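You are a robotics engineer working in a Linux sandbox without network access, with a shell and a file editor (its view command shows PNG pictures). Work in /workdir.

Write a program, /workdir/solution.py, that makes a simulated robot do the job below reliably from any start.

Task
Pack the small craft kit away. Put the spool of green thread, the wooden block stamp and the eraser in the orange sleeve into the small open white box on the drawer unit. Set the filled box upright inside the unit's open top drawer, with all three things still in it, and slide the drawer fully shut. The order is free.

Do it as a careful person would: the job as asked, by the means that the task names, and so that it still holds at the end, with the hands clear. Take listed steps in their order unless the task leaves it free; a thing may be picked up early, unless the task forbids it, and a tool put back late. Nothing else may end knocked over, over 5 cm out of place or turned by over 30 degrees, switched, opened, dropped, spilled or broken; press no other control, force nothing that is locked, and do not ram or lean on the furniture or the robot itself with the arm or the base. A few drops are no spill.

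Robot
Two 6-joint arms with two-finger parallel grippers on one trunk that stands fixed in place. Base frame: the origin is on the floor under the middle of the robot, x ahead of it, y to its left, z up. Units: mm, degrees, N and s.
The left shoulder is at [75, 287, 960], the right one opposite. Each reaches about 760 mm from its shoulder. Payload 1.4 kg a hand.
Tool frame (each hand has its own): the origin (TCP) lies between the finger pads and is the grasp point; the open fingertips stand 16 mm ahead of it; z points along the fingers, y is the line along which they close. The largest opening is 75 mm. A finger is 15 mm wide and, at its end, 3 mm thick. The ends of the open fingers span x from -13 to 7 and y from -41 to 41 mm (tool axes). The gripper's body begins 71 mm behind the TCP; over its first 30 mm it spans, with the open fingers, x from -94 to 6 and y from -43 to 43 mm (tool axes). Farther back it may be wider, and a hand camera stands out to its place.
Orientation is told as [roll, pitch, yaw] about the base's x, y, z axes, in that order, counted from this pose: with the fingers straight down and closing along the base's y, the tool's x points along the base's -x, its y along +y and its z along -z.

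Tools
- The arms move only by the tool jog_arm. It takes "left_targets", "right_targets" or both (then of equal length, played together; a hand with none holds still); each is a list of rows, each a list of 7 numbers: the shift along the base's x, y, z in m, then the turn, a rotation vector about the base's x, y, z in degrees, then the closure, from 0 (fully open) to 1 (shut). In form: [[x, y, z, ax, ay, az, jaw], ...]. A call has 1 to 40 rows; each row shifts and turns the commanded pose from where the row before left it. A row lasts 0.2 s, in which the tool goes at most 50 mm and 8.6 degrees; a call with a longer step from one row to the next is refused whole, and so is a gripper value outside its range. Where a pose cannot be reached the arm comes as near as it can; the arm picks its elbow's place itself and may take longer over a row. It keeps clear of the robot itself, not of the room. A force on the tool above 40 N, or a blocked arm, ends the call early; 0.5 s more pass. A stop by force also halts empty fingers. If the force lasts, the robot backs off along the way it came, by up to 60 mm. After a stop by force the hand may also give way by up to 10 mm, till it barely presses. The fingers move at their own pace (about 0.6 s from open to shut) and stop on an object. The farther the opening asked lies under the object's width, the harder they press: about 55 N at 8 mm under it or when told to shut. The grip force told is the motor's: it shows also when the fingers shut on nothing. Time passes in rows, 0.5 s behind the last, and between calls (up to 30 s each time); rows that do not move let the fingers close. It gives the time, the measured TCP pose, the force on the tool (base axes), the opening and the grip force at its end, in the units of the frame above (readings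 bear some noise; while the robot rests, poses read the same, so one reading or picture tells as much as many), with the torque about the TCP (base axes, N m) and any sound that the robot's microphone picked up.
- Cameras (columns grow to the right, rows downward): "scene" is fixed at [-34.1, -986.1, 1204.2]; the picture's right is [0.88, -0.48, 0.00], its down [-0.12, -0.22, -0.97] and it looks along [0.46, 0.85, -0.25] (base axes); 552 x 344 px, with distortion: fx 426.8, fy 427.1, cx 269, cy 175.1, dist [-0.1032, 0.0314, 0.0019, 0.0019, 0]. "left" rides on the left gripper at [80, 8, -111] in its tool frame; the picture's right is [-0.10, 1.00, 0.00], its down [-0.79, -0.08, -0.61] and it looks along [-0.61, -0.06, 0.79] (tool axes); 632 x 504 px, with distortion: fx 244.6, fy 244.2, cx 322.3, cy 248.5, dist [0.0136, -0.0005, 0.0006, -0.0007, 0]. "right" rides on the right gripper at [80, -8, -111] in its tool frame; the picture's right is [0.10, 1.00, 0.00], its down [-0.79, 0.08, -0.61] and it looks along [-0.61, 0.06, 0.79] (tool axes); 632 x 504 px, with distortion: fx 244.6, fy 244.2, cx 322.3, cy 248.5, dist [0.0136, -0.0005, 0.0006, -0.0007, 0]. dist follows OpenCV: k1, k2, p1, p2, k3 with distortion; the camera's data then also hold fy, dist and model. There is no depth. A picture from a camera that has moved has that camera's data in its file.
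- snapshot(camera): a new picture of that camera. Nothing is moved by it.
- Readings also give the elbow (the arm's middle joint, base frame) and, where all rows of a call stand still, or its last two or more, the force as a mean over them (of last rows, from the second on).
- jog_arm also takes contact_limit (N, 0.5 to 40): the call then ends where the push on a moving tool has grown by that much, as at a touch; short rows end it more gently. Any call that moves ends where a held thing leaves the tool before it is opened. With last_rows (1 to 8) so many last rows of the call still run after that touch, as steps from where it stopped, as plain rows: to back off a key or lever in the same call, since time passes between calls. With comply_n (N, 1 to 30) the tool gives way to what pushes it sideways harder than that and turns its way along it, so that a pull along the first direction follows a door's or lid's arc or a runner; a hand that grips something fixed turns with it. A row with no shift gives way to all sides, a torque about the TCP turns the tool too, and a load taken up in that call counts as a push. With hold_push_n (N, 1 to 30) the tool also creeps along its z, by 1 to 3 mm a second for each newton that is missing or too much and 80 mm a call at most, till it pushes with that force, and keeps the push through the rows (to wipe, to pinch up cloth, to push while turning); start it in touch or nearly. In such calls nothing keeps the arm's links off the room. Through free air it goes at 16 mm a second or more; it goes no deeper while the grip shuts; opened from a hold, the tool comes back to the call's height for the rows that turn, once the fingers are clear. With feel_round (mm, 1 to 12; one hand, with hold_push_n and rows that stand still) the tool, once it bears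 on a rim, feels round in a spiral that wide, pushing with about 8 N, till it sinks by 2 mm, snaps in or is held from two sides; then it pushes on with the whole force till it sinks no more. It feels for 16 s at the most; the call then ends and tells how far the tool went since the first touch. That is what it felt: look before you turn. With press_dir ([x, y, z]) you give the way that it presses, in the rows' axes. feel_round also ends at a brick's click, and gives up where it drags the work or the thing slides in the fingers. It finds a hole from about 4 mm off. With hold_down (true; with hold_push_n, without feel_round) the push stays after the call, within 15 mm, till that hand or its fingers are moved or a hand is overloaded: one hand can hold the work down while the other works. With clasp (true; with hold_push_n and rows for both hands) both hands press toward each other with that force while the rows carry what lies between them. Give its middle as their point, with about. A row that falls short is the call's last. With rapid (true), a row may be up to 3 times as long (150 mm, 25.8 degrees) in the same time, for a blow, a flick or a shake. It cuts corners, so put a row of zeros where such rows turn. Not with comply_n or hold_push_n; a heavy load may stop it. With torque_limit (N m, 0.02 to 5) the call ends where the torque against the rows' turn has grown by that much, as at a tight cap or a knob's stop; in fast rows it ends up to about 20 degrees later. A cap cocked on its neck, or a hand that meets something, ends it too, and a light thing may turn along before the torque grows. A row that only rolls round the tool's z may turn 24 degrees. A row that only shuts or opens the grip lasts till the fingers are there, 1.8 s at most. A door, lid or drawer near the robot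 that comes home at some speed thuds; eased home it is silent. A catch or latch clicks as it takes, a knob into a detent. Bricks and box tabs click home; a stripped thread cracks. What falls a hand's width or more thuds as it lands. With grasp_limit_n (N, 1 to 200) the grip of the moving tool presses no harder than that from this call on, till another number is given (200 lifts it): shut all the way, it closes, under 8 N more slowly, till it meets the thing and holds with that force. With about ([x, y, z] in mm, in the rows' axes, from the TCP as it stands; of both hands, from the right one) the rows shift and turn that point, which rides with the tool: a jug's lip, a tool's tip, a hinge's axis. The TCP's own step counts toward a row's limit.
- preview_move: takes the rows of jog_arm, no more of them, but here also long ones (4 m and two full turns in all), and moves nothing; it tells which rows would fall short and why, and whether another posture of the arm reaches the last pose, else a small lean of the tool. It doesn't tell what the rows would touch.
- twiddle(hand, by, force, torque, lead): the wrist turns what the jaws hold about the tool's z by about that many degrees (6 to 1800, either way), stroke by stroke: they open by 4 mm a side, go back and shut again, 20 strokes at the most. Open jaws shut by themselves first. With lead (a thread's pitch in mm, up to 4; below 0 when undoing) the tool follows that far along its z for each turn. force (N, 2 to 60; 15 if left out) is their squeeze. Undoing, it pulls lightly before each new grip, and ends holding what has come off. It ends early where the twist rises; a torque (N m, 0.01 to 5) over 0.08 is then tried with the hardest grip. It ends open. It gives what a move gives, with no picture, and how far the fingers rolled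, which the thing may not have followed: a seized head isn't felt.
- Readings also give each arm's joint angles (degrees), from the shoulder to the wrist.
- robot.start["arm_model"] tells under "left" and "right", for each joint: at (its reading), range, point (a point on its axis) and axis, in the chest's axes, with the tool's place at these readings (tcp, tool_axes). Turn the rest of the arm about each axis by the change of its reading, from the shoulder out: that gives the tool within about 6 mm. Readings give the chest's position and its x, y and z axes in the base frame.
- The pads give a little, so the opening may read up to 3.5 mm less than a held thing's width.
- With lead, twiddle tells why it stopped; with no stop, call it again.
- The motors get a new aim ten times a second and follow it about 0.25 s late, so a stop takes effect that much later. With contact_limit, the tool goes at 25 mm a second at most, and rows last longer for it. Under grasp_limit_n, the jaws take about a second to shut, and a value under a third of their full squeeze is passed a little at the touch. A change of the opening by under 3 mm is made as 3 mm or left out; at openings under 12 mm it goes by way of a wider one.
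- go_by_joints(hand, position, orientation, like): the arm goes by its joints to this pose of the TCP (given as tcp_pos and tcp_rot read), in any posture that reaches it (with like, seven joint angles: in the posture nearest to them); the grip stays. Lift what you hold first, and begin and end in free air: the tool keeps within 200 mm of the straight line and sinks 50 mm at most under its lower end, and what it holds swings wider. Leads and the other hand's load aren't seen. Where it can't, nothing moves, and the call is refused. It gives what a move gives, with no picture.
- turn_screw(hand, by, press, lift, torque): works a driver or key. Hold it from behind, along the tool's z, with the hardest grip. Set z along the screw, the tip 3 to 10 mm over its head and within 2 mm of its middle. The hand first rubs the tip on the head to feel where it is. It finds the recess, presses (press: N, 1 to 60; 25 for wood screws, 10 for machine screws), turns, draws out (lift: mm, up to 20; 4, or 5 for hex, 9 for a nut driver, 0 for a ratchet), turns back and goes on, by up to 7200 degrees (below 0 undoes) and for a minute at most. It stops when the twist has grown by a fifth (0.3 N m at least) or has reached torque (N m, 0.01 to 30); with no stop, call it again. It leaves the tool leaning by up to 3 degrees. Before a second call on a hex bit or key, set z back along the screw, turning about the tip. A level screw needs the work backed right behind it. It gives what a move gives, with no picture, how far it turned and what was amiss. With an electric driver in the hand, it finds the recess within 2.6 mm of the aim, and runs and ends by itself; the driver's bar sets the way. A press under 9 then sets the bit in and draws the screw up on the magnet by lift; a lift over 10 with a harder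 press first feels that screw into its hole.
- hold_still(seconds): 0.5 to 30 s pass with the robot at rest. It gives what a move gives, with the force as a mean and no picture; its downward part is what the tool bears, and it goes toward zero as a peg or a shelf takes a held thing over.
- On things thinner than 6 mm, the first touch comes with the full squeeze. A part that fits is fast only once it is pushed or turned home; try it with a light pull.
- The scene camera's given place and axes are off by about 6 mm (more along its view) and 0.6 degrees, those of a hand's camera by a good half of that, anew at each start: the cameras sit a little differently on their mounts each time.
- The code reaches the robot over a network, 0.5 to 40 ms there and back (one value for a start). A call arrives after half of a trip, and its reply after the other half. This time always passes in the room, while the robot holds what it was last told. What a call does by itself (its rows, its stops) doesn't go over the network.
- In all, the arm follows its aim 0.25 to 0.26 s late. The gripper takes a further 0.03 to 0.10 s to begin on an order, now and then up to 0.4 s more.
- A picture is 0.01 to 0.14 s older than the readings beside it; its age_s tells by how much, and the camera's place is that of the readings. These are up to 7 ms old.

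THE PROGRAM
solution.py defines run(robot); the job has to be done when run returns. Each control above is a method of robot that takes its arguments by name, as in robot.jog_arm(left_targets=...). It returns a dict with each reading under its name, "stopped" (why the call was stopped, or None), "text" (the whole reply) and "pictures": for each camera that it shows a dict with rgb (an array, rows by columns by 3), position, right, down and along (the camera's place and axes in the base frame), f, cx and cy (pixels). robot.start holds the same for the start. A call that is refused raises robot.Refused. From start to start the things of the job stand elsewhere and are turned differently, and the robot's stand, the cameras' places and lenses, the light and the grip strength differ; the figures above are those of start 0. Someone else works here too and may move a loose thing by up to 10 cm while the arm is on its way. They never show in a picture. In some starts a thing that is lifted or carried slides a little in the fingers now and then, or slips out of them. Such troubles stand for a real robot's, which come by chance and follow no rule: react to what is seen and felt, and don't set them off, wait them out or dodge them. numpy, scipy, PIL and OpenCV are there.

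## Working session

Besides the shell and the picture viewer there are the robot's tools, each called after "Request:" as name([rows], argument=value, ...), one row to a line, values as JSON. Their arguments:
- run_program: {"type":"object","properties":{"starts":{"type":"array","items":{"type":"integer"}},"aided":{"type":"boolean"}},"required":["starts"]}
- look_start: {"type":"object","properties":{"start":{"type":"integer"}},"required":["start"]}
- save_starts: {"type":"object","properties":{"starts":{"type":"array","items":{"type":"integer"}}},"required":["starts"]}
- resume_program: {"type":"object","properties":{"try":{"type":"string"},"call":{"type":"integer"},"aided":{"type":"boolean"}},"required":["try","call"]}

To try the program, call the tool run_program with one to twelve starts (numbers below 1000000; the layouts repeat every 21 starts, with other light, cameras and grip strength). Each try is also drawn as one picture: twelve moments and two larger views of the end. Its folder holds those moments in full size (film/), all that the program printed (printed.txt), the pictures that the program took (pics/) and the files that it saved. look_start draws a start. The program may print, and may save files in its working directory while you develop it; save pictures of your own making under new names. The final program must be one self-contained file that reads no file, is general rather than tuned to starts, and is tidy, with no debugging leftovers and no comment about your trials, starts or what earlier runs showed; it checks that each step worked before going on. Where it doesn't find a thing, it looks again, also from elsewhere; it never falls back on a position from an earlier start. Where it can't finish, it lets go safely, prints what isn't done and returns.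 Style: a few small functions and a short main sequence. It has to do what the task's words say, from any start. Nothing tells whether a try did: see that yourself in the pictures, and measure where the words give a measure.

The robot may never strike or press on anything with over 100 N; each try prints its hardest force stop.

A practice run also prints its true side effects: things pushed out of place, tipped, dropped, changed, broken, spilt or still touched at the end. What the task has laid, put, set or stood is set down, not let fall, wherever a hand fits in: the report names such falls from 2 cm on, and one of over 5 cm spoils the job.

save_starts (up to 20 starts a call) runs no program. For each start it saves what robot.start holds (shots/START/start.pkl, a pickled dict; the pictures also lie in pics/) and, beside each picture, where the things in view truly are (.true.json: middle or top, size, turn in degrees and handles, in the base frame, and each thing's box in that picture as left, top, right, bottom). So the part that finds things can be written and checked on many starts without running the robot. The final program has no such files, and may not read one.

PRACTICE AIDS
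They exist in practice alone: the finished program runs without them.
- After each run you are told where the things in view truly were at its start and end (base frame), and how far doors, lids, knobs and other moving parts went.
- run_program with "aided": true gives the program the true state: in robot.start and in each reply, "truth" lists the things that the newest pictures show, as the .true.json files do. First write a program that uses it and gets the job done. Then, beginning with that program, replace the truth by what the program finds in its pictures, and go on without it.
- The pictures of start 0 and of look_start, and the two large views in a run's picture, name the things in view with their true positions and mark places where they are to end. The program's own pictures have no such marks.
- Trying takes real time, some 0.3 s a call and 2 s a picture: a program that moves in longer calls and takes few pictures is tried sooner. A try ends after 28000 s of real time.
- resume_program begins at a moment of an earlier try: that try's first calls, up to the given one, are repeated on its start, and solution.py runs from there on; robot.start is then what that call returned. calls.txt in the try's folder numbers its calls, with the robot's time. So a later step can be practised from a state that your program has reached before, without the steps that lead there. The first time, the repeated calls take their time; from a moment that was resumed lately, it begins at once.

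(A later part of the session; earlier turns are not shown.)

```bash
cd /workdir; cat > tools_sum.py <<'E'
import json,pickle,glob,os,sys
for s in sorted(int(os.path.basename(p)) for p in glob.glob('shots/*')):
    th={}
    for f in glob.glob(f'shots/{s}/pics/*.true.json'):
        for t in json.load(open(f))['things']: th[t['name']]=t
    d=pickle.load(open(f'shots/{s}/start.pkl','rb'))
    print('--',s,d['left_tcp_pos'],d['right_tcp_pos'],d['chest position'],'scene',d['pictures']['scene']['position'],d['pictures']['scene']['rgb'].shape,d['pictures']['left']['rgb'].shape,d['pictures']['left']['f'])
    for n,t in th.items():
        if 'punch' in n and n!='circle punch': continue
        print('   ',n,{k:v for k,v in t.items() if k in('centre','top','size','yaw','foot_top_z','handles','axis','now')})
E
python3 tools_sum.py
```

```text
-- 0 [257.3, 94.9, 1016.3] [288.7, -165.4, 1016.0] [-0.1, 0.0, 960.0] scene [ -34.1 -986.1 1204.2] (344, 552, 3) (504, 632, 3) 244.6
    thread spool {'centre': [699.0, -114.0, 801.0], 'size': [28.0, 28.0, 43.0], 'yaw': -1.0, 'foot_top_z': [780.0, 823.0]}
    storage box {'centre': [733.0, -1.0, 802.0], 'size': [130.0, 100.0, 45.0], 'yaw': -165.0, 'foot_top_z': [780.0, 825.0]}
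    wood block stamp {'centre': [562.0, -57.0, 793.0], 'size': [54.0, 32.0, 27.0], 'yaw': -13.0, 'foot_top_z': [780.0, 807.0]}
    eraser {'centre': [708.0, 125.0, 786.0], 'size': [62.0, 22.0, 12.0], 'yaw': -43.0, 'foot_top_z': [780.0, 792.0]}
    top craft drawer unit drawer inside {'top': [491.0, -30.0, 649.0], 'size': [320.0, 362.0], 'yaw': -90.0}
    top craft drawer unit drawer {'centre': [408.0, -30.0, 680.0], 'handles': [[250.0, -30.0, 699.0]], 'axis': [-1.0, 0.0, 0.0], 'now': 240.0}
    circle punch {'centre': [441.0, -380.0, 784.0], 'size': [60.0, 118.0, 48.0], 'yaw': -90.0, 'foot_top_z': [760.0, 808.0]}
-- 1 [295.2, 153.3, 1016.9] [262.3, -460.6, 1015.4] [-0.2, 0.0, 960.2] scene [  71.3 -860.7 1054.5] (344, 552, 3) (504, 632, 3) 244.6
    thread spool {'centre': [684.0, -128.0, 801.0], 'size': [28.0, 28.0, 43.0], 'yaw': 43.0, 'foot_top_z': [780.0, 823.0]}
    storage box {'centre': [708.0, 14.0, 802.0], 'size': [130.0, 100.0, 45.0], 'yaw': -7.0, 'foot_top_z': [780.0, 825.0]}
    wood block stamp {'centre': [612.0, -110.0, 793.0], 'size': [54.0, 32.0, 27.0], 'yaw': 28.0, 'foot_top_z': [780.0, 807.0]}
    eraser {'centre': [696.0, 168.0, 786.0], 'size': [62.0, 22.0, 12.0], 'yaw': 136.0, 'foot_top_z': [780.0, 792.0]}
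    top craft drawer unit drawer inside {'top': [541.0, 20.0, 649.0], 'size': [320.0, 362.0], 'yaw': -90.0}
    top craft drawer unit drawer {'centre': [458.0, 20.0, 680.0], 'handles': [[300.0, 20.0, 699.0]], 'axis': [-1.0, 0.0, 0.0], 'now': 240.0}
    orange card strip {'centre': [475.0, -540.0, 760.0]}
    circle punch {'centre': [491.0, -330.0, 784.0], 'size': [60.0, 118.0, 48.0], 'yaw': -90.0, 'foot_top_z': [760.0, 808.0]}
    brown kraft card {'centre': [485.0, -665.0, 760.0]}
    press crank {'centre': [649.0, -485.0, 863.0], 'handles': [[630.0, -485.0, 881.0]], 'axis': [1.0, 0.0, 0.0], 'now': 0.0}
-- 2 [280.9, 338.5, 1015.6] [397.2, -302.8, 884.0] [0.0, -0.0, 959.9] scene [ 762.3  163.8 1798. ] (344, 552, 3) (504, 632, 3) 244.6
    thread spool {'centre': [720.0, 467.0, 801.0], 'size': [28.0, 28.0, 43.0], 'yaw': -62.0, 'foot_top_z': [780.0, 823.0]}
    storage box {'centre': [528.0, 498.0, 802.0], 'size': [130.0, 100.0, 45.0], 'yaw': 100.0, 'foot_top_z': [780.0, 825.0]}
    wood block stamp {'centre': [557.0, 307.0, 793.0], 'size': [54.0, 32.0, 27.0], 'yaw': 154.0, 'foot_top_z': [780.0, 807.0]}
    eraser {'centre': [479.0, 617.0, 786.0], 'size': [62.0, 22.0, 12.0], 'yaw': -158.0, 'foot_top_z': [780.0, 792.0]}
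    top craft drawer unit drawer inside {'top': [439.0, 326.0, 649.0], 'size': [320.0, 362.0], 'yaw': -45.0}
    top craft drawer unit drawer {'centre': [381.0, 267.0, 680.0], 'handles': [[269.0, 156.0, 699.0]], 'axis': [-0.71, -0.71, 0.0], 'now': 240.0}
-- 3 [253.1, 105.3, 1016.2] [259.6, -462.5, 1015.0] [0.0, 0.1, 960.1] scene [ 414.2 -975.4 1240.2] (344, 552, 3) (504, 632, 3) 244.6
    thread spool {'centre': [804.0, -103.0, 801.0], 'size': [28.0, 28.0, 43.0], 'yaw': 154.0, 'foot_top_z': [780.0, 823.0]}
    storage box {'centre': [604.0, -7.0, 802.0], 'size': [130.0, 100.0, 45.0], 'yaw': -81.0, 'foot_top_z': [780.0, 825.0]}
    wood block stamp {'centre': [735.0, -127.0, 793.0], 'size': [54.0, 32.0, 27.0], 'yaw': -156.0, 'foot_top_z': [780.0, 807.0]}
    eraser {'centre': [667.0, 144.0, 786.0], 'size': [62.0, 22.0, 12.0], 'yaw': -57.0, 'foot_top_z': [780.0, 792.0]}
    top craft drawer unit drawer inside {'top': [491.0, 20.0, 649.0], 'size': [320.0, 362.0], 'yaw': -90.0}
    top craft drawer unit drawer {'centre': [408.0, 20.0, 680.0], 'handles': [[250.0, 20.0, 699.0]], 'axis': [-1.0, 0.0, 0.0], 'now': 240.0}
    orange card strip {'centre': [425.0, -540.0, 760.0]}
    circle punch {'centre': [441.0, -330.0, 784.0], 'size': [60.0, 118.0, 48.0], 'yaw': -90.0, 'foot_top_z': [760.0, 808.0]}
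    brown kraft card {'centre': [435.0, -665.0, 760.0]}
    press crank {'centre': [599.0, -485.0, 863.0], 'handles': [[580.0, -485.0, 881.0]], 'axis': [1.0, 0.0, 0.0], 'now': 0.0}
-- 4 [260.8, 75.9, 1017.4] [298.3, -147.1, 1016.5] [0.0, 0.1, 960.0] scene [ -29.9 -568.1 1176.6] (344, 552, 3) (504, 632, 3) 244.6
    thread spool {'centre': [709.0, -176.0, 801.0], 'size': [28.0, 28.0, 43.0], 'yaw': 94.0, 'foot_top_z': [780.0, 823.0]}
    storage box {'centre': [678.0, -19.0, 802.0], 'size': [130.0, 100.0, 45.0], 'yaw': -137.0, 'foot_top_z': [780.0, 825.0]}
    wood block stamp {'centre': [616.0, -177.0, 793.0], 'size': [54.0, 32.0, 27.0], 'yaw': 100.0, 'foot_top_z': [780.0, 807.0]}
    eraser {'centre': [730.0, 96.0, 786.0], 'size': [62.0, 22.0, 12.0], 'yaw': 169.0, 'foot_top_z': [780.0, 792.0]}
    top craft drawer unit drawer inside {'top': [541.0, -30.0, 649.0], 'size': [320.0, 362.0], 'yaw': -90.0}
    top craft drawer unit drawer {'centre': [458.0, -30.0, 680.0], 'handles': [[300.0, -30.0, 699.0]], 'axis': [-1.0, 0.0, 0.0], 'now': 240.0}
    circle punch {'centre': [491.0, -380.0, 784.0], 'size': [60.0, 118.0, 48.0], 'yaw': -90.0, 'foot_top_z': [760.0, 808.0]}
-- 5 [280.5, 360.8, 1015.8] [397.2, -298.3, 884.5] [-0.1, -0.0, 959.7] scene [1008.  -570.7 1061.9] (344, 552, 3) (504, 632, 3) 244.6
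    thread spool {'centre': [542.0, 338.0, 801.0], 'size': [28.0, 28.0, 43.0], 'yaw': 122.0, 'foot_top_z': [780.0, 823.0]}
    storage box {'centre': [629.0, 503.0, 802.0], 'size': [130.0, 100.0, 45.0], 'yaw': -150.0, 'foot_top_z': [780.0, 825.0]}
    wood block stamp {'centre': [643.0, 304.0, 793.0], 'size': [54.0, 32.0, 27.0], 'yaw': 157.0, 'foot_top_z': [780.0, 807.0]}
    eraser {'centre': [524.0, 575.0, 786.0], 'size': [62.0, 22.0, 12.0], 'yaw': 41.0, 'foot_top_z': [780.0, 792.0]}
    top craft drawer unit drawer inside {'top': [439.0, 326.0, 649.0], 'size': [320.0, 362.0], 'yaw': -45.0}
    top craft drawer unit drawer {'centre': [381.0, 267.0, 680.0], 'handles': [[269.0, 156.0, 699.0]], 'axis': [-0.71, -0.71, 0.0], 'now': 240.0}
    circle punch {'centre': [651.0, 43.0, 784.0], 'size': [60.0, 118.0, 48.0], 'yaw': -45.0, 'foot_top_z': [760.0, 808.0]}
    orange card strip {'centre': [788.0, -117.0, 760.0]}
-- 6 [260.6, 337.7, 1015.8] [397.3, -303.1, 884.1] [-0.3, 0.0, 960.2] scene [ 738.7  -11.1 1781.7] (344, 552, 3) (504, 632, 3) 244.6
    thread spool {'centre': [683.0, 511.0, 801.0], 'size': [28.0, 28.0, 43.0], 'yaw': -115.0, 'foot_top_z': [780.0, 823.0]}
    storage box {'centre': [506.0, 486.0, 802.0], 'size': [130.0, 100.0, 45.0], 'yaw': 36.0, 'foot_top_z': [780.0, 825.0]}
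    wood block stamp {'centre': [626.0, 314.0, 793.0], 'size': [54.0, 32.0, 27.0], 'yaw': -91.0, 'foot_top_z': [780.0, 807.0]}
    eraser {'centre': [433.0, 535.0, 786.0], 'size': [62.0, 22.0, 12.0], 'yaw': 48.0, 'foot_top_z': [780.0, 792.0]}
    top craft drawer unit drawer inside {'top': [439.0, 326.0, 649.0], 'size': [320.0, 362.0], 'yaw': -45.0}
    top craft drawer unit drawer {'centre': [381.0, 267.0, 680.0], 'handles': [[269.0, 156.0, 699.0]], 'axis': [-0.71, -0.71, 0.0], 'now': 240.0}
-- 7 [261.0, 84.0, 1016.2] [277.7, -181.7, 1015.7] [-0.0, 0.2, 960.2] scene [  619.3 -1154.4  1266.6] (344, 552, 3) (504, 632, 3) 244.6
    thread spool {'centre': [734.0, -218.0, 801.0], 'size': [28.0, 28.0, 43.0], 'yaw': -173.0, 'foot_top_z': [780.0, 823.0]}
    storage box {'centre': [707.0, -48.0, 802.0], 'size': [130.0, 100.0, 45.0], 'yaw': -6.0, 'foot_top_z': [780.0, 825.0]}
    wood block stamp {'centre': [734.0, -148.0, 793.0], 'size': [54.0, 32.0, 27.0], 'yaw': 160.0, 'foot_top_z': [780.0, 807.0]}
    eraser {'centre': [683.0, 158.0, 786.0], 'size': [62.0, 22.0, 12.0], 'yaw': -176.0, 'foot_top_z': [780.0, 792.0]}
    top craft drawer unit drawer inside {'top': [591.0, -30.0, 649.0], 'size': [320.0, 362.0], 'yaw': -90.0}
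    top craft drawer unit drawer {'centre': [508.0, -30.0, 680.0], 'handles': [[350.0, -30.0, 699.0]], 'axis': [-1.0, 0.0, 0.0], 'now': 240.0}
    circle punch {'centre': [541.0, -380.0, 784.0], 'size': [60.0, 118.0, 48.0], 'yaw': -90.0, 'foot_top_z': [760.0, 808.0]}
-- 8 [255.8, 92.4, 1016.6] [293.7, -157.0, 1015.9] [0.1, 0.1, 960.1] scene [ 115.5 -682.8 1227.2] (344, 552, 3) (504, 632, 3) 244.6
    thread spool {'centre': [731.0, -181.0, 801.0], 'size': [28.0, 28.0, 43.0], 'yaw': 126.0, 'foot_top_z': [780.0, 823.0]}
    storage box {'centre': [637.0, -27.0, 802.0], 'size': [130.0, 100.0, 45.0], 'yaw': -163.0, 'foot_top_z': [780.0, 825.0]}
    wood block stamp {'centre': [500.0, -44.0, 793.0], 'size': [54.0, 32.0, 27.0], 'yaw': 89.0, 'foot_top_z': [780.0, 807.0]}
    eraser {'centre': [552.0, 132.0, 786.0], 'size': [62.0, 22.0, 12.0], 'yaw': -132.0, 'foot_top_z': [780.0, 792.0]}
    top craft drawer unit drawer inside {'top': [441.0, -30.0, 649.0], 'size': [320.0, 362.0], 'yaw': -90.0}
    top craft drawer unit drawer {'centre': [358.0, -30.0, 680.0], 'handles': [[200.0, -30.0, 699.0]], 'axis': [-1.0, 0.0, 0.0], 'now': 240.0}
    circle punch {'centre': [391.0, -380.0, 784.0], 'size': [60.0, 118.0, 48.0], 'yaw': -90.0, 'foot_top_z': [760.0, 808.0]}
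-- 9 [266.8, 62.1, 1016.8] [274.3, -189.6, 1016.2] [-0.0, -0.1, 960.1] scene [ 213.  -804.2 1113.1] (344, 552, 3) (504, 632, 3) 244.6
    thread spool {'centre': [674.0, -242.0, 801.0], 'size': [28.0, 28.0, 43.0], 'yaw': -93.0, 'foot_top_z': [780.0, 823.0]}
    storage box {'centre': [715.0, -45.0, 802.0], 'size': [130.0, 100.0, 45.0], 'yaw': 158.0, 'foot_top_z': [780.0, 825.0]}
    wood block stamp {'centre': [566.0, -253.0, 793.0], 'size': [54.0, 32.0, 27.0], 'yaw': 32.0, 'foot_top_z': [780.0, 807.0]}
    eraser {'centre': [618.0, 72.0, 786.0], 'size': [62.0, 22.0, 12.0], 'yaw': 15.0, 'foot_top_z': [780.0, 792.0]}
    top craft drawer unit drawer inside {'top': [491.0, -80.0, 649.0], 'size': [320.0, 362.0], 'yaw': -90.0}
    top craft drawer unit drawer {'centre': [408.0, -80.0, 680.0], 'handles': [[250.0, -80.0, 699.0]], 'axis': [-1.0, 0.0, 0.0], 'now': 240.0}
    circle punch {'centre': [441.0, -430.0, 784.0], 'size': [60.0, 118.0, 48.0], 'yaw': -90.0, 'foot_top_z': [760.0, 808.0]}
-- 10 [232.0, 317.3, 1014.8] [397.0, -302.9, 884.6] [0.1, -0.0, 960.0] scene [1206.4 -290.6 1210.4] (344, 552, 3) (504, 632, 3) 244.6
    thread spool {'centre': [733.0, 442.0, 801.0], 'size': [28.0, 28.0, 43.0], 'yaw': 102.0, 'foot_top_z': [780.0, 823.0]}
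    storage box {'centre': [424.0, 490.0, 802.0], 'size': [130.0, 100.0, 45.0], 'yaw': 142.0, 'foot_top_z': [780.0, 825.0]}
    wood block stamp {'centre': [626.0, 268.0, 793.0], 'size': [54.0, 32.0, 27.0], 'yaw': 162.0, 'foot_top_z': [780.0, 807.0]}
    eraser {'centre': [504.0, 579.0, 786.0], 'size': [62.0, 22.0, 12.0], 'yaw': 74.0, 'foot_top_z': [780.0, 792.0]}
    top craft drawer unit drawer inside {'top': [439.0, 326.0, 649.0], 'size': [320.0, 362.0], 'yaw': -45.0}
    top craft drawer unit drawer {'centre': [381.0, 267.0, 680.0], 'handles': [[269.0, 156.0, 699.0]], 'axis': [-0.71, -0.71, 0.0], 'now': 240.0}
-- 11 [257.1, 94.4, 1016.7] [284.6, -172.8, 1016.3] [-0.2, 0.1, 959.9] scene [  64.4 -682.3 1115.8] (344, 552, 3) (504, 632, 3) 244.6
    thread spool {'centre': [733.0, -34.0, 801.0], 'size': [28.0, 28.0, 43.0], 'yaw': 111.0, 'foot_top_z': [780.0, 823.0]}
    storage box {'centre': [609.0, -72.0, 802.0], 'size': [130.0, 100.0, 45.0], 'yaw': 108.0, 'foot_top_z': [780.0, 825.0]}
    wood block stamp {'centre': [641.0, -193.0, 793.0], 'size': [54.0, 32.0, 27.0], 'yaw': -6.0, 'foot_top_z': [780.0, 807.0]}
    eraser {'centre': [689.0, 88.0, 786.0], 'size': [62.0, 22.0, 12.0], 'yaw': -5.0, 'foot_top_z': [780.0, 792.0]}
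    top craft drawer unit drawer inside {'top': [491.0, -30.0, 649.0], 'size': [320.0, 362.0], 'yaw': -90.0}
    top craft drawer unit drawer {'centre': [408.0, -30.0, 680.0], 'handles': [[250.0, -30.0, 699.0]], 'axis': [-1.0, 0.0, 0.0], 'now': 240.0}
    circle punch {'centre': [441.0, -380.0, 784.0], 'size': [60.0, 118.0, 48.0], 'yaw': -90.0, 'foot_top_z': [760.0, 808.0]}
-- 12 [302.9, 137.3, 1016.7] [301.2, -151.8, 1019.6] [0.2, -0.0, 960.0] scene [ 379.  -762.7 1178.3] (344, 552, 3) (504, 632, 3) 244.6
    thread spool {'centre': [766.0, -74.0, 801.0], 'size': [28.0, 28.0, 43.0], 'yaw': -90.0, 'foot_top_z': [780.0, 823.0]}
    storage box {'centre': [785.0, 52.0, 802.0], 'size': [130.0, 100.0, 45.0], 'yaw': -41.0, 'foot_top_z': [780.0, 825.0]}
    wood block stamp {'centre': [606.0, -146.0, 793.0], 'size': [54.0, 32.0, 27.0], 'yaw': -30.0, 'foot_top_z': [780.0, 807.0]}
    eraser {'centre': [631.0, 60.0, 786.0], 'size': [62.0, 22.0, 12.0], 'yaw': -119.0, 'foot_top_z': [780.0, 792.0]}
    top craft drawer unit drawer inside {'top': [541.0, -30.0, 649.0], 'size': [320.0, 362.0], 'yaw': -90.0}
    top craft drawer unit drawer {'centre': [458.0, -30.0, 680.0], 'handles': [[300.0, -30.0, 699.0]], 'axis': [-1.0, 0.0, 0.0], 'now': 240.0}
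    circle punch {'centre': [491.0, -380.0, 784.0], 'size': [60.0, 118.0, 48.0], 'yaw': -90.0, 'foot_top_z': [760.0, 808.0]}
-- 13 [265.2, 62.6, 1017.3] [280.5, -179.5, 1016.3] [-0.0, -0.1, 960.1] scene [ 367.8 -836.9 1121.8] (344, 552, 3) (504, 632, 3) 244.6
    thread spool {'centre': [752.0, -222.0, 801.0], 'size': [28.0, 28.0, 43.0], 'yaw': -177.0, 'foot_top_z': [780.0, 823.0]}
    storage box {'centre': [680.0, -113.0, 802.0], 'size': [130.0, 100.0, 45.0], 'yaw': 172.0, 'foot_top_z': [780.0, 825.0]}
    wood block stamp {'centre': [599.0, -235.0, 793.0], 'size': [54.0, 32.0, 27.0], 'yaw': 8.0, 'foot_top_z': [780.0, 807.0]}
    eraser {'centre': [672.0, 55.0, 786.0], 'size': [62.0, 22.0, 12.0], 'yaw': -121.0, 'foot_top_z': [780.0, 792.0]}
    top craft drawer unit drawer inside {'top': [491.0, -80.0, 649.0], 'size': [320.0, 362.0], 'yaw': -90.0}
    top craft drawer unit drawer {'centre': [408.0, -80.0, 680.0], 'handles': [[250.0, -80.0, 699.0]], 'axis': [-1.0, 0.0, 0.0], 'now': 240.0}
    circle punch {'centre': [441.0, -430.0, 784.0], 'size': [60.0, 118.0, 48.0], 'yaw': -90.0, 'foot_top_z': [760.0, 808.0]}
-- 14 [232.8, 315.9, 1015.1] [398.0, -303.1, 884.4] [-0.0, -0.0, 960.0] scene [1100.4 -410.7 1128.1] (344, 552, 3) (504, 632, 3) 244.6
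    thread spool {'centre': [683.0, 355.0, 801.0], 'size': [28.0, 28.0, 43.0], 'yaw': -54.0, 'foot_top_z': [780.0, 823.0]}
    storage box {'centre': [520.0, 324.0, 802.0], 'size': [130.0, 100.0, 45.0], 'yaw': -20.0, 'foot_top_z': [780.0, 825.0]}
    wood block stamp {'centre': [548.0, 165.0, 793.0], 'size': [54.0, 32.0, 27.0], 'yaw': 85.0, 'foot_top_z': [780.0, 807.0]}
    eraser {'centre': [475.0, 478.0, 786.0], 'size': [62.0, 22.0, 12.0], 'yaw': -69.0, 'foot_top_z': [780.0, 792.0]}
    top craft drawer unit drawer inside {'top': [404.0, 220.0, 649.0], 'size': [320.0, 362.0], 'yaw': -45.0}
    top craft drawer unit drawer {'centre': [345.0, 161.0, 680.0], 'handles': [[233.0, 49.0, 699.0]], 'axis': [-0.71, -0.71, 0.0], 'now': 240.0}
    circle punch {'centre': [616.0, -63.0, 784.0], 'size': [60.0, 118.0, 48.0], 'yaw': -45.0, 'foot_top_z': [760.0, 808.0]}
    orange card strip {'centre': [753.0, -223.0, 760.0]}
-- 15 [157.5, 537.5, 1015.0] [398.2, -300.5, 884.3] [-0.1, 0.1, 959.9] scene [ 995.8 -456.2 1256.7] (344, 552, 3) (504, 632, 3) 244.6
    thread spool {'centre': [585.0, 573.0, 801.0], 'size': [28.0, 28.0, 43.0], 'yaw': 62.0, 'foot_top_z': [780.0, 823.0]}
    storage box {'centre': [366.0, 508.0, 802.0], 'size': [130.0, 100.0, 45.0], 'yaw': 137.0, 'foot_top_z': [780.0, 825.0]}
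    wood block stamp {'centre': [528.0, 343.0, 793.0], 'size': [54.0, 32.0, 27.0], 'yaw': 100.0, 'foot_top_z': [780.0, 807.0]}
    eraser {'centre': [482.0, 580.0, 786.0], 'size': [62.0, 22.0, 12.0], 'yaw': 121.0, 'foot_top_z': [780.0, 792.0]}
    top craft drawer unit drawer inside {'top': [368.0, 397.0, 649.0], 'size': [320.0, 362.0], 'yaw': -45.0}
    top craft drawer unit drawer {'centre': [310.0, 338.0, 680.0], 'handles': [[198.0, 226.0, 699.0]], 'axis': [-0.71, -0.71, 0.0], 'now': 240.0}
    orange card strip {'centre': [718.0, -46.0, 760.0]}
-- 16 [303.9, 134.6, 1016.8] [301.4, -140.6, 1016.2] [-0.1, -0.2, 960.0] scene [ 382.7 -702.1 1224.3] (344, 552, 3) (504, 632, 3) 244.6
    thread spool {'centre': [733.0, -36.0, 801.0], 'size': [28.0, 28.0, 43.0], 'yaw': -72.0, 'foot_top_z': [780.0, 823.0]}
    storage box {'centre': [588.0, 46.0, 802.0], 'size': [130.0, 100.0, 45.0], 'yaw': -91.0, 'foot_top_z': [780.0, 825.0]}
    wood block stamp {'centre': [626.0, -112.0, 793.0], 'size': [54.0, 32.0, 27.0], 'yaw': -71.0, 'foot_top_z': [780.0, 807.0]}
    eraser {'centre': [684.0, 82.0, 786.0], 'size': [62.0, 22.0, 12.0], 'yaw': -100.0, 'foot_top_z': [780.0, 792.0]}
    top craft drawer unit drawer inside {'top': [491.0, 20.0, 649.0], 'size': [320.0, 362.0], 'yaw': -90.0}
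    top craft drawer unit drawer {'centre': [408.0, 20.0, 680.0], 'handles': [[250.0, 20.0, 699.0]], 'axis': [-1.0, 0.0, 0.0], 'now': 240.0}
    circle punch {'centre': [441.0, -330.0, 784.0], 'size': [60.0, 118.0, 48.0], 'yaw': -90.0, 'foot_top_z': [760.0, 808.0]}
-- 17 [253.6, 98.0, 1016.8] [283.2, -175.8, 1016.2] [-0.1, 0.1, 960.0] scene [ 360.5 -845.8 1032.5] (344, 552, 3) (504, 632, 3) 244.6
    thread spool {'centre': [724.0, -106.0, 801.0], 'size': [28.0, 28.0, 43.0], 'yaw': 164.0, 'foot_top_z': [780.0, 823.0]}
    storage box {'centre': [546.0, 56.0, 802.0], 'size': [130.0, 100.0, 45.0], 'yaw': 149.0, 'foot_top_z': [780.0, 825.0]}
    wood block stamp {'centre': [575.0, -199.0, 793.0], 'size': [54.0, 32.0, 27.0], 'yaw': 86.0, 'foot_top_z': [780.0, 807.0]}
    eraser {'centre': [664.0, 43.0, 786.0], 'size': [62.0, 22.0, 12.0], 'yaw': 70.0, 'foot_top_z': [780.0, 792.0]}
    top craft drawer unit drawer inside {'top': [441.0, -30.0, 649.0], 'size': [320.0, 362.0], 'yaw': -90.0}
    top craft drawer unit drawer {'centre': [358.0, -30.0, 680.0], 'handles': [[200.0, -30.0, 699.0]], 'axis': [-1.0, 0.0, 0.0], 'now': 240.0}
    circle punch {'centre': [391.0, -380.0, 784.0], 'size': [60.0, 118.0, 48.0], 'yaw': -90.0, 'foot_top_z': [760.0, 808.0]}
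-- 18 [252.1, 109.2, 1015.8] [292.6, -163.1, 1016.4] [0.0, 0.2, 959.9] scene [  290.8 -1067.7  1341.2] (344, 552, 3) (504, 632, 3) 244.6
    thread spool {'centre': [666.0, -94.0, 801.0], 'size': [28.0, 28.0, 43.0], 'yaw': -34.0, 'foot_top_z': [780.0, 823.0]}
    storage box {'centre': [642.0, -5.0, 802.0], 'size': [130.0, 100.0, 45.0], 'yaw': -2.0, 'foot_top_z': [780.0, 825.0]}
    wood block stamp {'centre': [547.0, -134.0, 793.0], 'size': [54.0, 32.0, 27.0], 'yaw': -74.0, 'foot_top_z': [780.0, 807.0]}
    eraser {'centre': [568.0, 114.0, 786.0], 'size': [62.0, 22.0, 12.0], 'yaw': 101.0, 'foot_top_z': [780.0, 792.0]}
    top craft drawer unit drawer inside {'top': [441.0, -30.0, 649.0], 'size': [320.0, 362.0], 'yaw': -90.0}
    top craft drawer unit drawer {'centre': [358.0, -30.0, 680.0], 'handles': [[200.0, -30.0, 699.0]], 'axis': [-1.0, 0.0, 0.0], 'now': 240.0}
    circle punch {'centre': [391.0, -380.0, 784.0], 'size': [60.0, 118.0, 48.0], 'yaw': -90.0, 'foot_top_z': [760.0, 808.0]}
-- 19 [247.1, 368.7, 1015.7] [397.4, -302.7, 884.1] [-0.1, 0.1, 960.0] scene [ 951.  -534.  1264.7] (344, 552, 3) (504, 632, 3) 244.6
    thread spool {'centre': [662.0, 397.0, 801.0], 'size': [28.0, 28.0, 43.0], 'yaw': 139.0, 'foot_top_z': [780.0, 823.0]}
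    storage box {'centre': [604.0, 526.0, 802.0], 'size': [130.0, 100.0, 45.0], 'yaw': -52.0, 'foot_top_z': [780.0, 825.0]}
    wood block stamp {'centre': [515.0, 406.0, 793.0], 'size': [54.0, 32.0, 27.0], 'yaw': 18.0, 'foot_top_z': [780.0, 807.0]}
    eraser {'centre': [434.0, 512.0, 786.0], 'size': [62.0, 22.0, 12.0], 'yaw': -18.0, 'foot_top_z': [780.0, 792.0]}
    top craft drawer unit drawer inside {'top': [439.0, 326.0, 649.0], 'size': [320.0, 362.0], 'yaw': -45.0}
    top craft drawer unit drawer {'centre': [381.0, 267.0, 680.0], 'handles': [[269.0, 156.0, 699.0]], 'axis': [-0.71, -0.71, 0.0], 'now': 240.0}
-- 20 [252.8, 101.0, 1016.5] [279.2, -179.8, 1015.6] [0.1, 0.1, 960.0] scene [ 271.5 -774.9 1173.2] (344, 552, 3) (504, 632, 3) 244.6
    thread spool {'centre': [740.0, -181.0, 801.0], 'size': [28.0, 28.0, 43.0], 'yaw': 84.0, 'foot_top_z': [780.0, 823.0]}
    storage box {'centre': [688.0, -26.0, 802.0], 'size': [130.0, 100.0, 45.0], 'yaw': -14.0, 'foot_top_z': [780.0, 825.0]}
    wood block stamp {'centre': [508.0, -142.0, 793.0], 'size': [54.0, 32.0, 27.0], 'yaw': -79.0, 'foot_top_z': [780.0, 807.0]}
    eraser {'centre': [571.0, 78.0, 786.0], 'size': [62.0, 22.0, 12.0], 'yaw': -62.0, 'foot_top_z': [780.0, 792.0]}
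    top craft drawer unit drawer inside {'top': [441.0, -30.0, 649.0], 'size': [320.0, 362.0], 'yaw': -90.0}
    top craft drawer unit drawer {'centre': [358.0, -30.0, 680.0], 'handles': [[200.0, -30.0, 699.0]], 'axis': [-1.0, 0.0, 0.0], 'now': 240.0}
    circle punch {'centre': [391.0, -380.0, 784.0], 'size': [60.0, 118.0, 48.0], 'yaw': -90.0, 'foot_top_z': [760.0, 808.0]}
-- 21 [305.3, 135.1, 1017.1] [302.5, -141.7, 1016.3] [0.1, 0.2, 959.9] scene [ 501.7 -780.8 1166.9] (344, 552, 3) (504, 632, 3) 244.6
    thread spool {'centre': [699.0, -114.0, 801.0], 'size': [28.0, 28.0, 43.0], 'yaw': -1.0, 'foot_top_z': [780.0, 823.0]}
    storage box {'centre': [733.0, -1.0, 802.0], 'size': [130.0, 100.0, 45.0], 'yaw': -165.0, 'foot_top_z': [780.0, 825.0]}
    wood block stamp {'centre': [562.0, -57.0, 793.0], 'size': [54.0, 32.0, 27.0], 'yaw': -13.0, 'foot_top_z': [780.0, 807.0]}
    eraser {'centre': [708.0, 125.0, 786.0], 'size': [62.0, 22.0, 12.0], 'yaw': -43.0, 'foot_top_z': [780.0, 792.0]}
    top craft drawer unit drawer inside {'top': [491.0, -30.0, 649.0], 'size': [320.0, 362.0], 'yaw': -90.0}
    top craft drawer unit drawer {'centre': [408.0, -30.0, 680.0], 'handles': [[250.0, -30.0, 699.0]], 'axis': [-1.0, 0.0, 0.0], 'now': 240.0}
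    circle punch {'centre': [441.0, -380.0, 784.0], 'size': [60.0, 118.0, 48.0], 'yaw': -90.0, 'foot_top_z': [760.0, 808.0]}
-- 22 [254.8, 96.7, 1016.8] [262.6, -461.1, 1015.3] [-0.2, -0.1, 960.2] scene [ 212.1 -907.7 1131.4] (344, 552, 3) (504, 632, 3) 244.6
    thread spool {'centre': [684.0, -128.0, 801.0], 'size': [28.0, 28.0, 43.0], 'yaw': 43.0, 'foot_top_z': [780.0, 823.0]}
    storage box {'centre': [708.0, 14.0, 802.0], 'size': [130.0, 100.0, 45.0], 'yaw': -7.0, 'foot_top_z': [780.0, 825.0]}
    wood block stamp {'centre': [612.0, -110.0, 793.0], 'size': [54.0, 32.0, 27.0], 'yaw': 28.0, 'foot_top_z': [780.0, 807.0]}
    eraser {'centre': [696.0, 168.0, 786.0], 'size': [62.0, 22.0, 12.0], 'yaw': 136.0, 'foot_top_z': [780.0, 792.0]}
    top craft drawer unit drawer inside {'top': [541.0, 20.0, 649.0], 'size': [320.0, 362.0], 'yaw': -90.0}
    top craft drawer unit drawer {'centre': [458.0, 20.0, 680.0], 'handles': [[300.0, 20.0, 699.0]], 'axis': [-1.0, 0.0, 0.0], 'now': 240.0}
    orange card strip {'centre': [475.0, -540.0, 760.0]}
    circle punch {'centre': [491.0, -330.0, 784.0], 'size': [60.0, 118.0, 48.0], 'yaw': -90.0, 'foot_top_z': [760.0, 808.0]}
    brown kraft card {'centre': [485.0, -665.0, 760.0]}
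    press crank {'centre': [649.0, -485.0, 863.0], 'handles': [[630.0, -485.0, 881.0]], 'axis': [1.0, 0.0, 0.0], 'now': 0.0}
-- 42 [299.9, 145.5, 1017.2] [256.4, -466.9, 1014.4] [0.0, -0.0, 960.0] scene [ 737.4 -286.9 1748.4] (344, 552, 3) (504, 632, 3) 244.6
    thread spool {'centre': [699.0, -114.0, 801.0], 'size': [28.0, 28.0, 43.0], 'yaw': -1.0, 'foot_top_z': [780.0, 823.0]}
    storage box {'centre': [733.0, -1.0, 802.0], 'size': [130.0, 100.0, 45.0], 'yaw': -165.0, 'foot_top_z': [780.0, 825.0]}
    wood block stamp {'centre': [562.0, -57.0, 793.0], 'size': [54.0, 32.0, 27.0], 'yaw': -13.0, 'foot_top_z': [780.0, 807.0]}
    eraser {'centre': [708.0, 125.0, 786.0], 'size': [62.0, 22.0, 12.0], 'yaw': -43.0, 'foot_top_z': [780.0, 792.0]}
    top craft drawer unit drawer inside {'top': [491.0, -30.0, 649.0], 'size': [320.0, 362.0], 'yaw': -90.0}
    top craft drawer unit drawer {'centre': [408.0, -30.0, 680.0], 'handles': [[250.0, -30.0, 699.0]], 'axis': [-1.0, 0.0, 0.0], 'now': 240.0}
    circle punch {'centre': [441.0, -380.0, 784.0], 'size': [60.0, 118.0, 48.0], 'yaw': -90.0, 'foot_top_z': [760.0, 808.0]}
    orange card strip {'centre': [425.0, -590.0, 760.0]}
    press crank {'centre': [599.0, -535.0, 863.0], 'handles': [[580.0, -535.0, 881.0]], 'axis': [1.0, 0.0, 0.0], 'now': 0.0}
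    brown kraft card {'centre': [435.0, -715.0, 760.0]}
```

```bash
cd /workdir; mkdir -p viz; cat > tools_mont.py <<'E'
import pickle,sys,numpy as np,cv2
def mont(ims,cols):
    h=max(i.shape[0] for i in ims); w=max(i.shape[1] for i in ims)
    rows=(len(ims)+cols-1)//cols
    out=np.zeros((rows*h,cols*w,3),np.uint8)
    for k,i in enumerate(ims):
        out[(k//cols)*h:(k//cols)*h+i.shape[0],(k%cols)*w:(k%cols)*w+i.shape[1]]=i
    return out
if __name__=='__main__':
    cam=sys.argv[1]; ss=[int(a) for a in sys.argv[3:]]
    ims=[]
    for s in ss:
        d=pickle.load(open(f'shots/{s}/start.pkl','rb'))
        im=np.ascontiguousarray(d['pictures'][cam]['rgb'][:,:,::-1])
        cv2.putText(im,str(s),(5,20),0,0.7,(0,0,255),2)
        ims.append(im)
    cv2.imwrite(sys.argv[2],mont(ims,3))
E
python3 tools_mont.py scene viz/s1.png 0 1 2 3 4 5 6 7 8 9 10 11; python3 tools_mont.py scene viz/s2.png 12 13 14 15 16 17 18 19 20 21 22 42; python3 tools_mont.py left viz/l1.png 0 1 2 3 5 14
```

```text
(no output)
```

View /workdir/viz/s1.png

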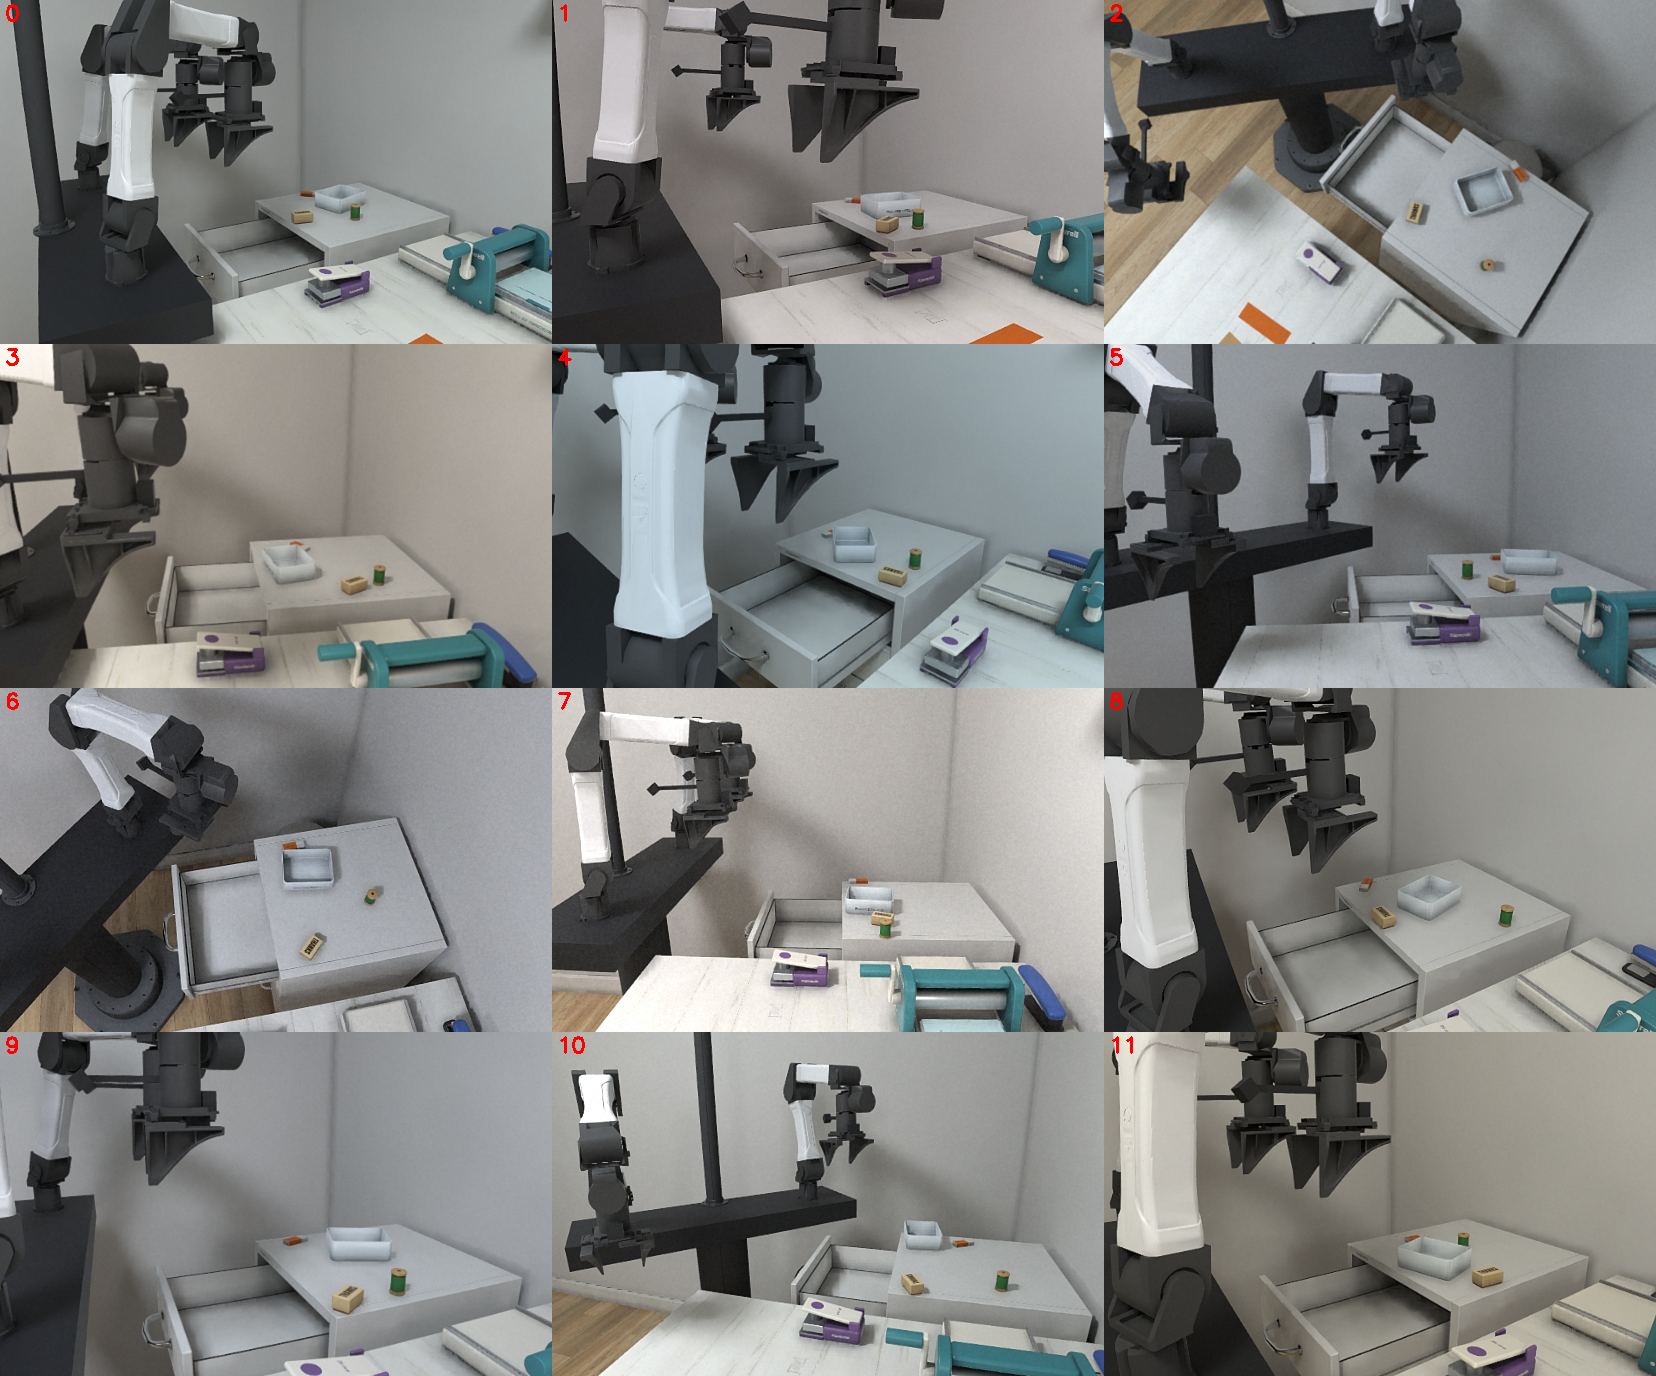

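View /workdir/viz/l1.png

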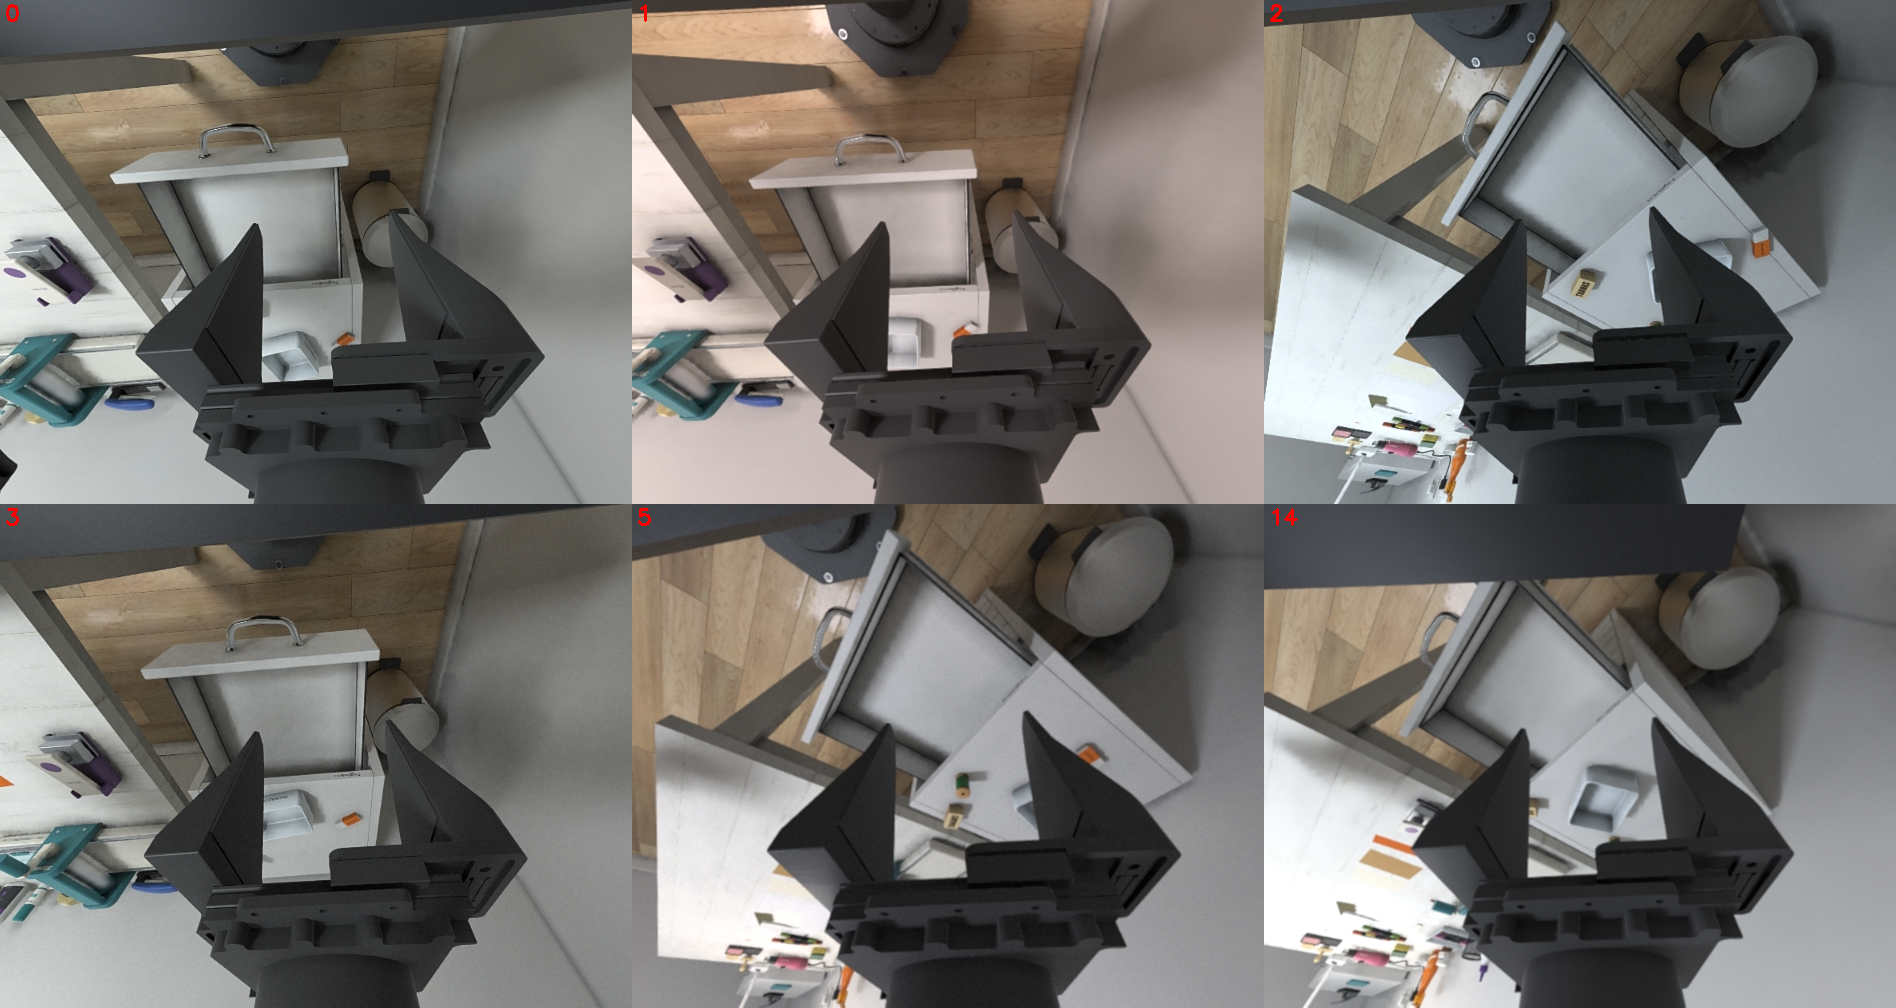

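```bash
cd /workdir; cat > kin.py <<'E'
import numpy as np
from scipy.spatial.transform import Rotation as Rot
R0=np.diag([-1.,1,-1])
def rot_from_rpy(rpy): return Rot.from_euler('xyz',rpy,degrees=True).as_matrix()@R0
def rpy_from_rot(R): return Rot.from_matrix(R@R0.T).as_euler('xyz',degrees=True)
def fk(model,q,chest=(0,0,960)):
    R=np.eye(3); t=np.zeros(3); pts=[]
    for a,p,q0,qi in zip(model['axis'],model['point'],model['at'],q):
        a=np.array(a,float); p=np.array(p,float)
        pts.append(R@p+t+chest)
        if not a.any(): continue
        Ri=Rot.from_rotvec(a/np.linalg.norm(a)*np.radians(qi-q0)).as_matrix()
        t=R@(p-Ri@p)+t; R=R@Ri
    return R@np.array(model['tcp'])+t+chest, R@np.array(model['tool_axes']).T, pts
if __name__=='__main__':
    import pickle
    np.set_printoptions(precision=2,suppress=True)
    for s in (0,1,2,3,15):
        d=pickle.load(open(f'shots/{s}/start.pkl','rb'))
        for h in('left','right'):
            m=d['arm_model'][h]
            p,R,pts=fk(m,[0,0,0,0,0,90,0],(0,0,0))
            print(s,h,p,R.ravel(),np.array(pts)[[1,3,4,5,6]].ravel(), m['at'])
            print('   ',np.abs(np.array(m['tool_axes']).T-rot_from_rpy(d[h+'_tcp_rot'])).max(),np.abs(np.array(m['tool_axes'])-rot_from_rpy(d[h+'_tcp_rot'])).max())
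E
python3 kin.py
cat > solution.py <<'E'
import numpy as np, pickle, time
def show(tag, r):
    print('==',tag, {k:(list(v) if k=='pictures' else v) for k,v in r.items() if k not in('text','arm_model','truth')})
def run(robot):
    print([a for a in dir(robot) if not a.startswith('_')])
    t=time.time()
    r=robot.jog_arm(left_targets=[[0.03,0,0,0,-5,0,0]]*4); show('jog',r); print(r['text'], time.time()-t)
    t=time.time()
    r=robot.snapshot(camera='left'); show('snap',r); print(r['text'], time.time()-t)
    r=robot.hold_still(seconds=0.5); show('hold',r)
    r=robot.preview_move(left_targets=[[0.35,0,-0.15,0,-35,0,0]]); print(r)
    r=robot.preview_move(left_targets=[[0.45,0,-0.15,0,-35,0,0]]); print(r)
    t=time.time()
    r=robot.go_by_joints(hand='left',position=[600,100,950],orientation=[0,-30,0]); show('gbj',r); print(r['text'], time.time()-t)
    r=robot.snapshot(camera='left')
    r=robot.snapshot(camera='scene')
    r=robot.jog_arm(left_targets=[[0,0,0,0,0,0,1]]); show('jog',r)
    r=robot.jog_arm(left_targets=[[0,0,0,0,0,0,0.5]]); show('jog',r)
E
```

```text
0 left [ 63.98 299.97 749.27] [ 1.  0.  0. -0.  1. -0. -0.  0.  1.] [ 80.   300.01   0.    79.99 299.93 263.99  20.01 300.01 509.   -19.49
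 299.96 583.03  19.99 300.   618.3 ] [40.56, 9.98, 0.0, 85.34, 84.35, 90.28, 40.4]
    0.0006906514152237326 0.01448126029796155
0 right [  63.99 -300.03  749.21] [ 1.  0. -0. -0.  1. -0. -0.  0.  1.] [  79.95 -299.98    0.     80.03 -299.97  263.98   20.02 -299.97  508.9
  -19.5  -299.96  582.82   19.92 -299.99  618.2 ] [26.11, 7.35, 0.0, 88.53, 83.94, 89.6, 25.89]
    0.0006187822342652374 0.0006187822342652374
1 left [ 63.98 300.06 749.28] [ 1. -0.  0.  0.  1.  0. -0. -0.  1.] [ 79.99 299.92   0.    79.97 299.97 263.98  19.96 299.97 509.03 -19.51
 299.99 583.06  20.01 300.01 618.33] [27.49, 9.71, 0.0, 85.64, 84.32, 89.52, 27.27]
    0.0005086686878366747 0.0030086686878366747
1 right [  64.22 -300.05  749.27] [ 1.  0.  0. -0.  1.  0. -0. -0.  1.] [  79.97 -299.98   -0.     80.06 -299.97  264.02   20.13 -299.96  509.03
  -19.33 -299.97  582.97   20.21 -300.    618.33] [-32.78, 4.76, 0.0, 91.56, 83.19, 90.59, -32.8]
    0.0007621803391452703 0.003345328365898309
2 left [ 63.94 300.04 749.46] [ 1.  0. -0. -0.  1. -0.  0.  0.  1.] [ 80.01 299.96   0.    79.92 299.96 264.01  19.88 300.01 509.08 -19.57
 300.05 583.16  19.89 300.   618.38] [-8.44, -0.42, 0.0, 96.97, 83.62, 89.61, -8.96]
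    0.0002858612888163442 0.0036453283658983092
2 right [  64.09 -300.04  749.31] [ 1. -0.  0.  0.  1. -0. -0.  0.  1.] [  80.   -300.      0.     80.04 -299.93  263.99   20.05 -299.97  509.02
  -19.43 -299.99  583.02   20.07 -299.98  618.32] [-0.28, 26.81, 0.0, 93.34, 59.84, 90.32, -0.28]
    0.00036403616858042033 0.00036403616858042033
3 left [ 64.03 299.92 749.37] [ 1. -0.  0.  0.  1.  0. -0. -0.  1.] [ 80.02 299.93   0.    80.02 300.01 264.02  20.02 299.99 509.   -19.47
 299.96 583.01  20.05 299.95 618.3 ] [39.54, 7.92, 0.0, 87.82, 84.09, 90.26, 39.4]
    0.0006638127546672362 0.010338994052882659
3 right [  64.11 -300.    749.22] [ 1. -0.  0.  0.  1. -0. -0.  0.  1.] [  80.   -299.99    0.     79.99 -300.04  263.99   20.04 -299.97  509.01
  -19.47 -300.06  582.97   20.   -299.99  618.31] [-33.41, 4.72, 0.0, 91.74, 83.3, 90.6, -33.22]
    0.0006182246160727435 0.004145328365898308
15 left [ 63.82 299.98 749.28] [ 1.  0. -0.  0.  1.  0.  0. -0.  1.] [ 80.01 299.96  -0.    79.99 299.97 263.97  19.9  299.99 508.9  -19.65
 300.01 582.94  19.81 300.   618.21] [-58.81, 1.35, 0.0, 95.35, 83.25, 90.74, -58.34]
    0.0006260570168956769 0.021071784116245794
15 right [  64.04 -300.01  749.39] [ 1.  0.  0. -0.  1.  0. -0. -0.  1.] [  80.   -299.94    0.     79.99 -299.99  264.04   20.04 -300.    509.08
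  -19.42 -299.98  583.06   20.04 -299.99  618.38] [0.12, 26.79, 0.0, 93.28, 59.67, 90.34, -0.28]
    0.0008723180895446637 0.009672318089544664
```

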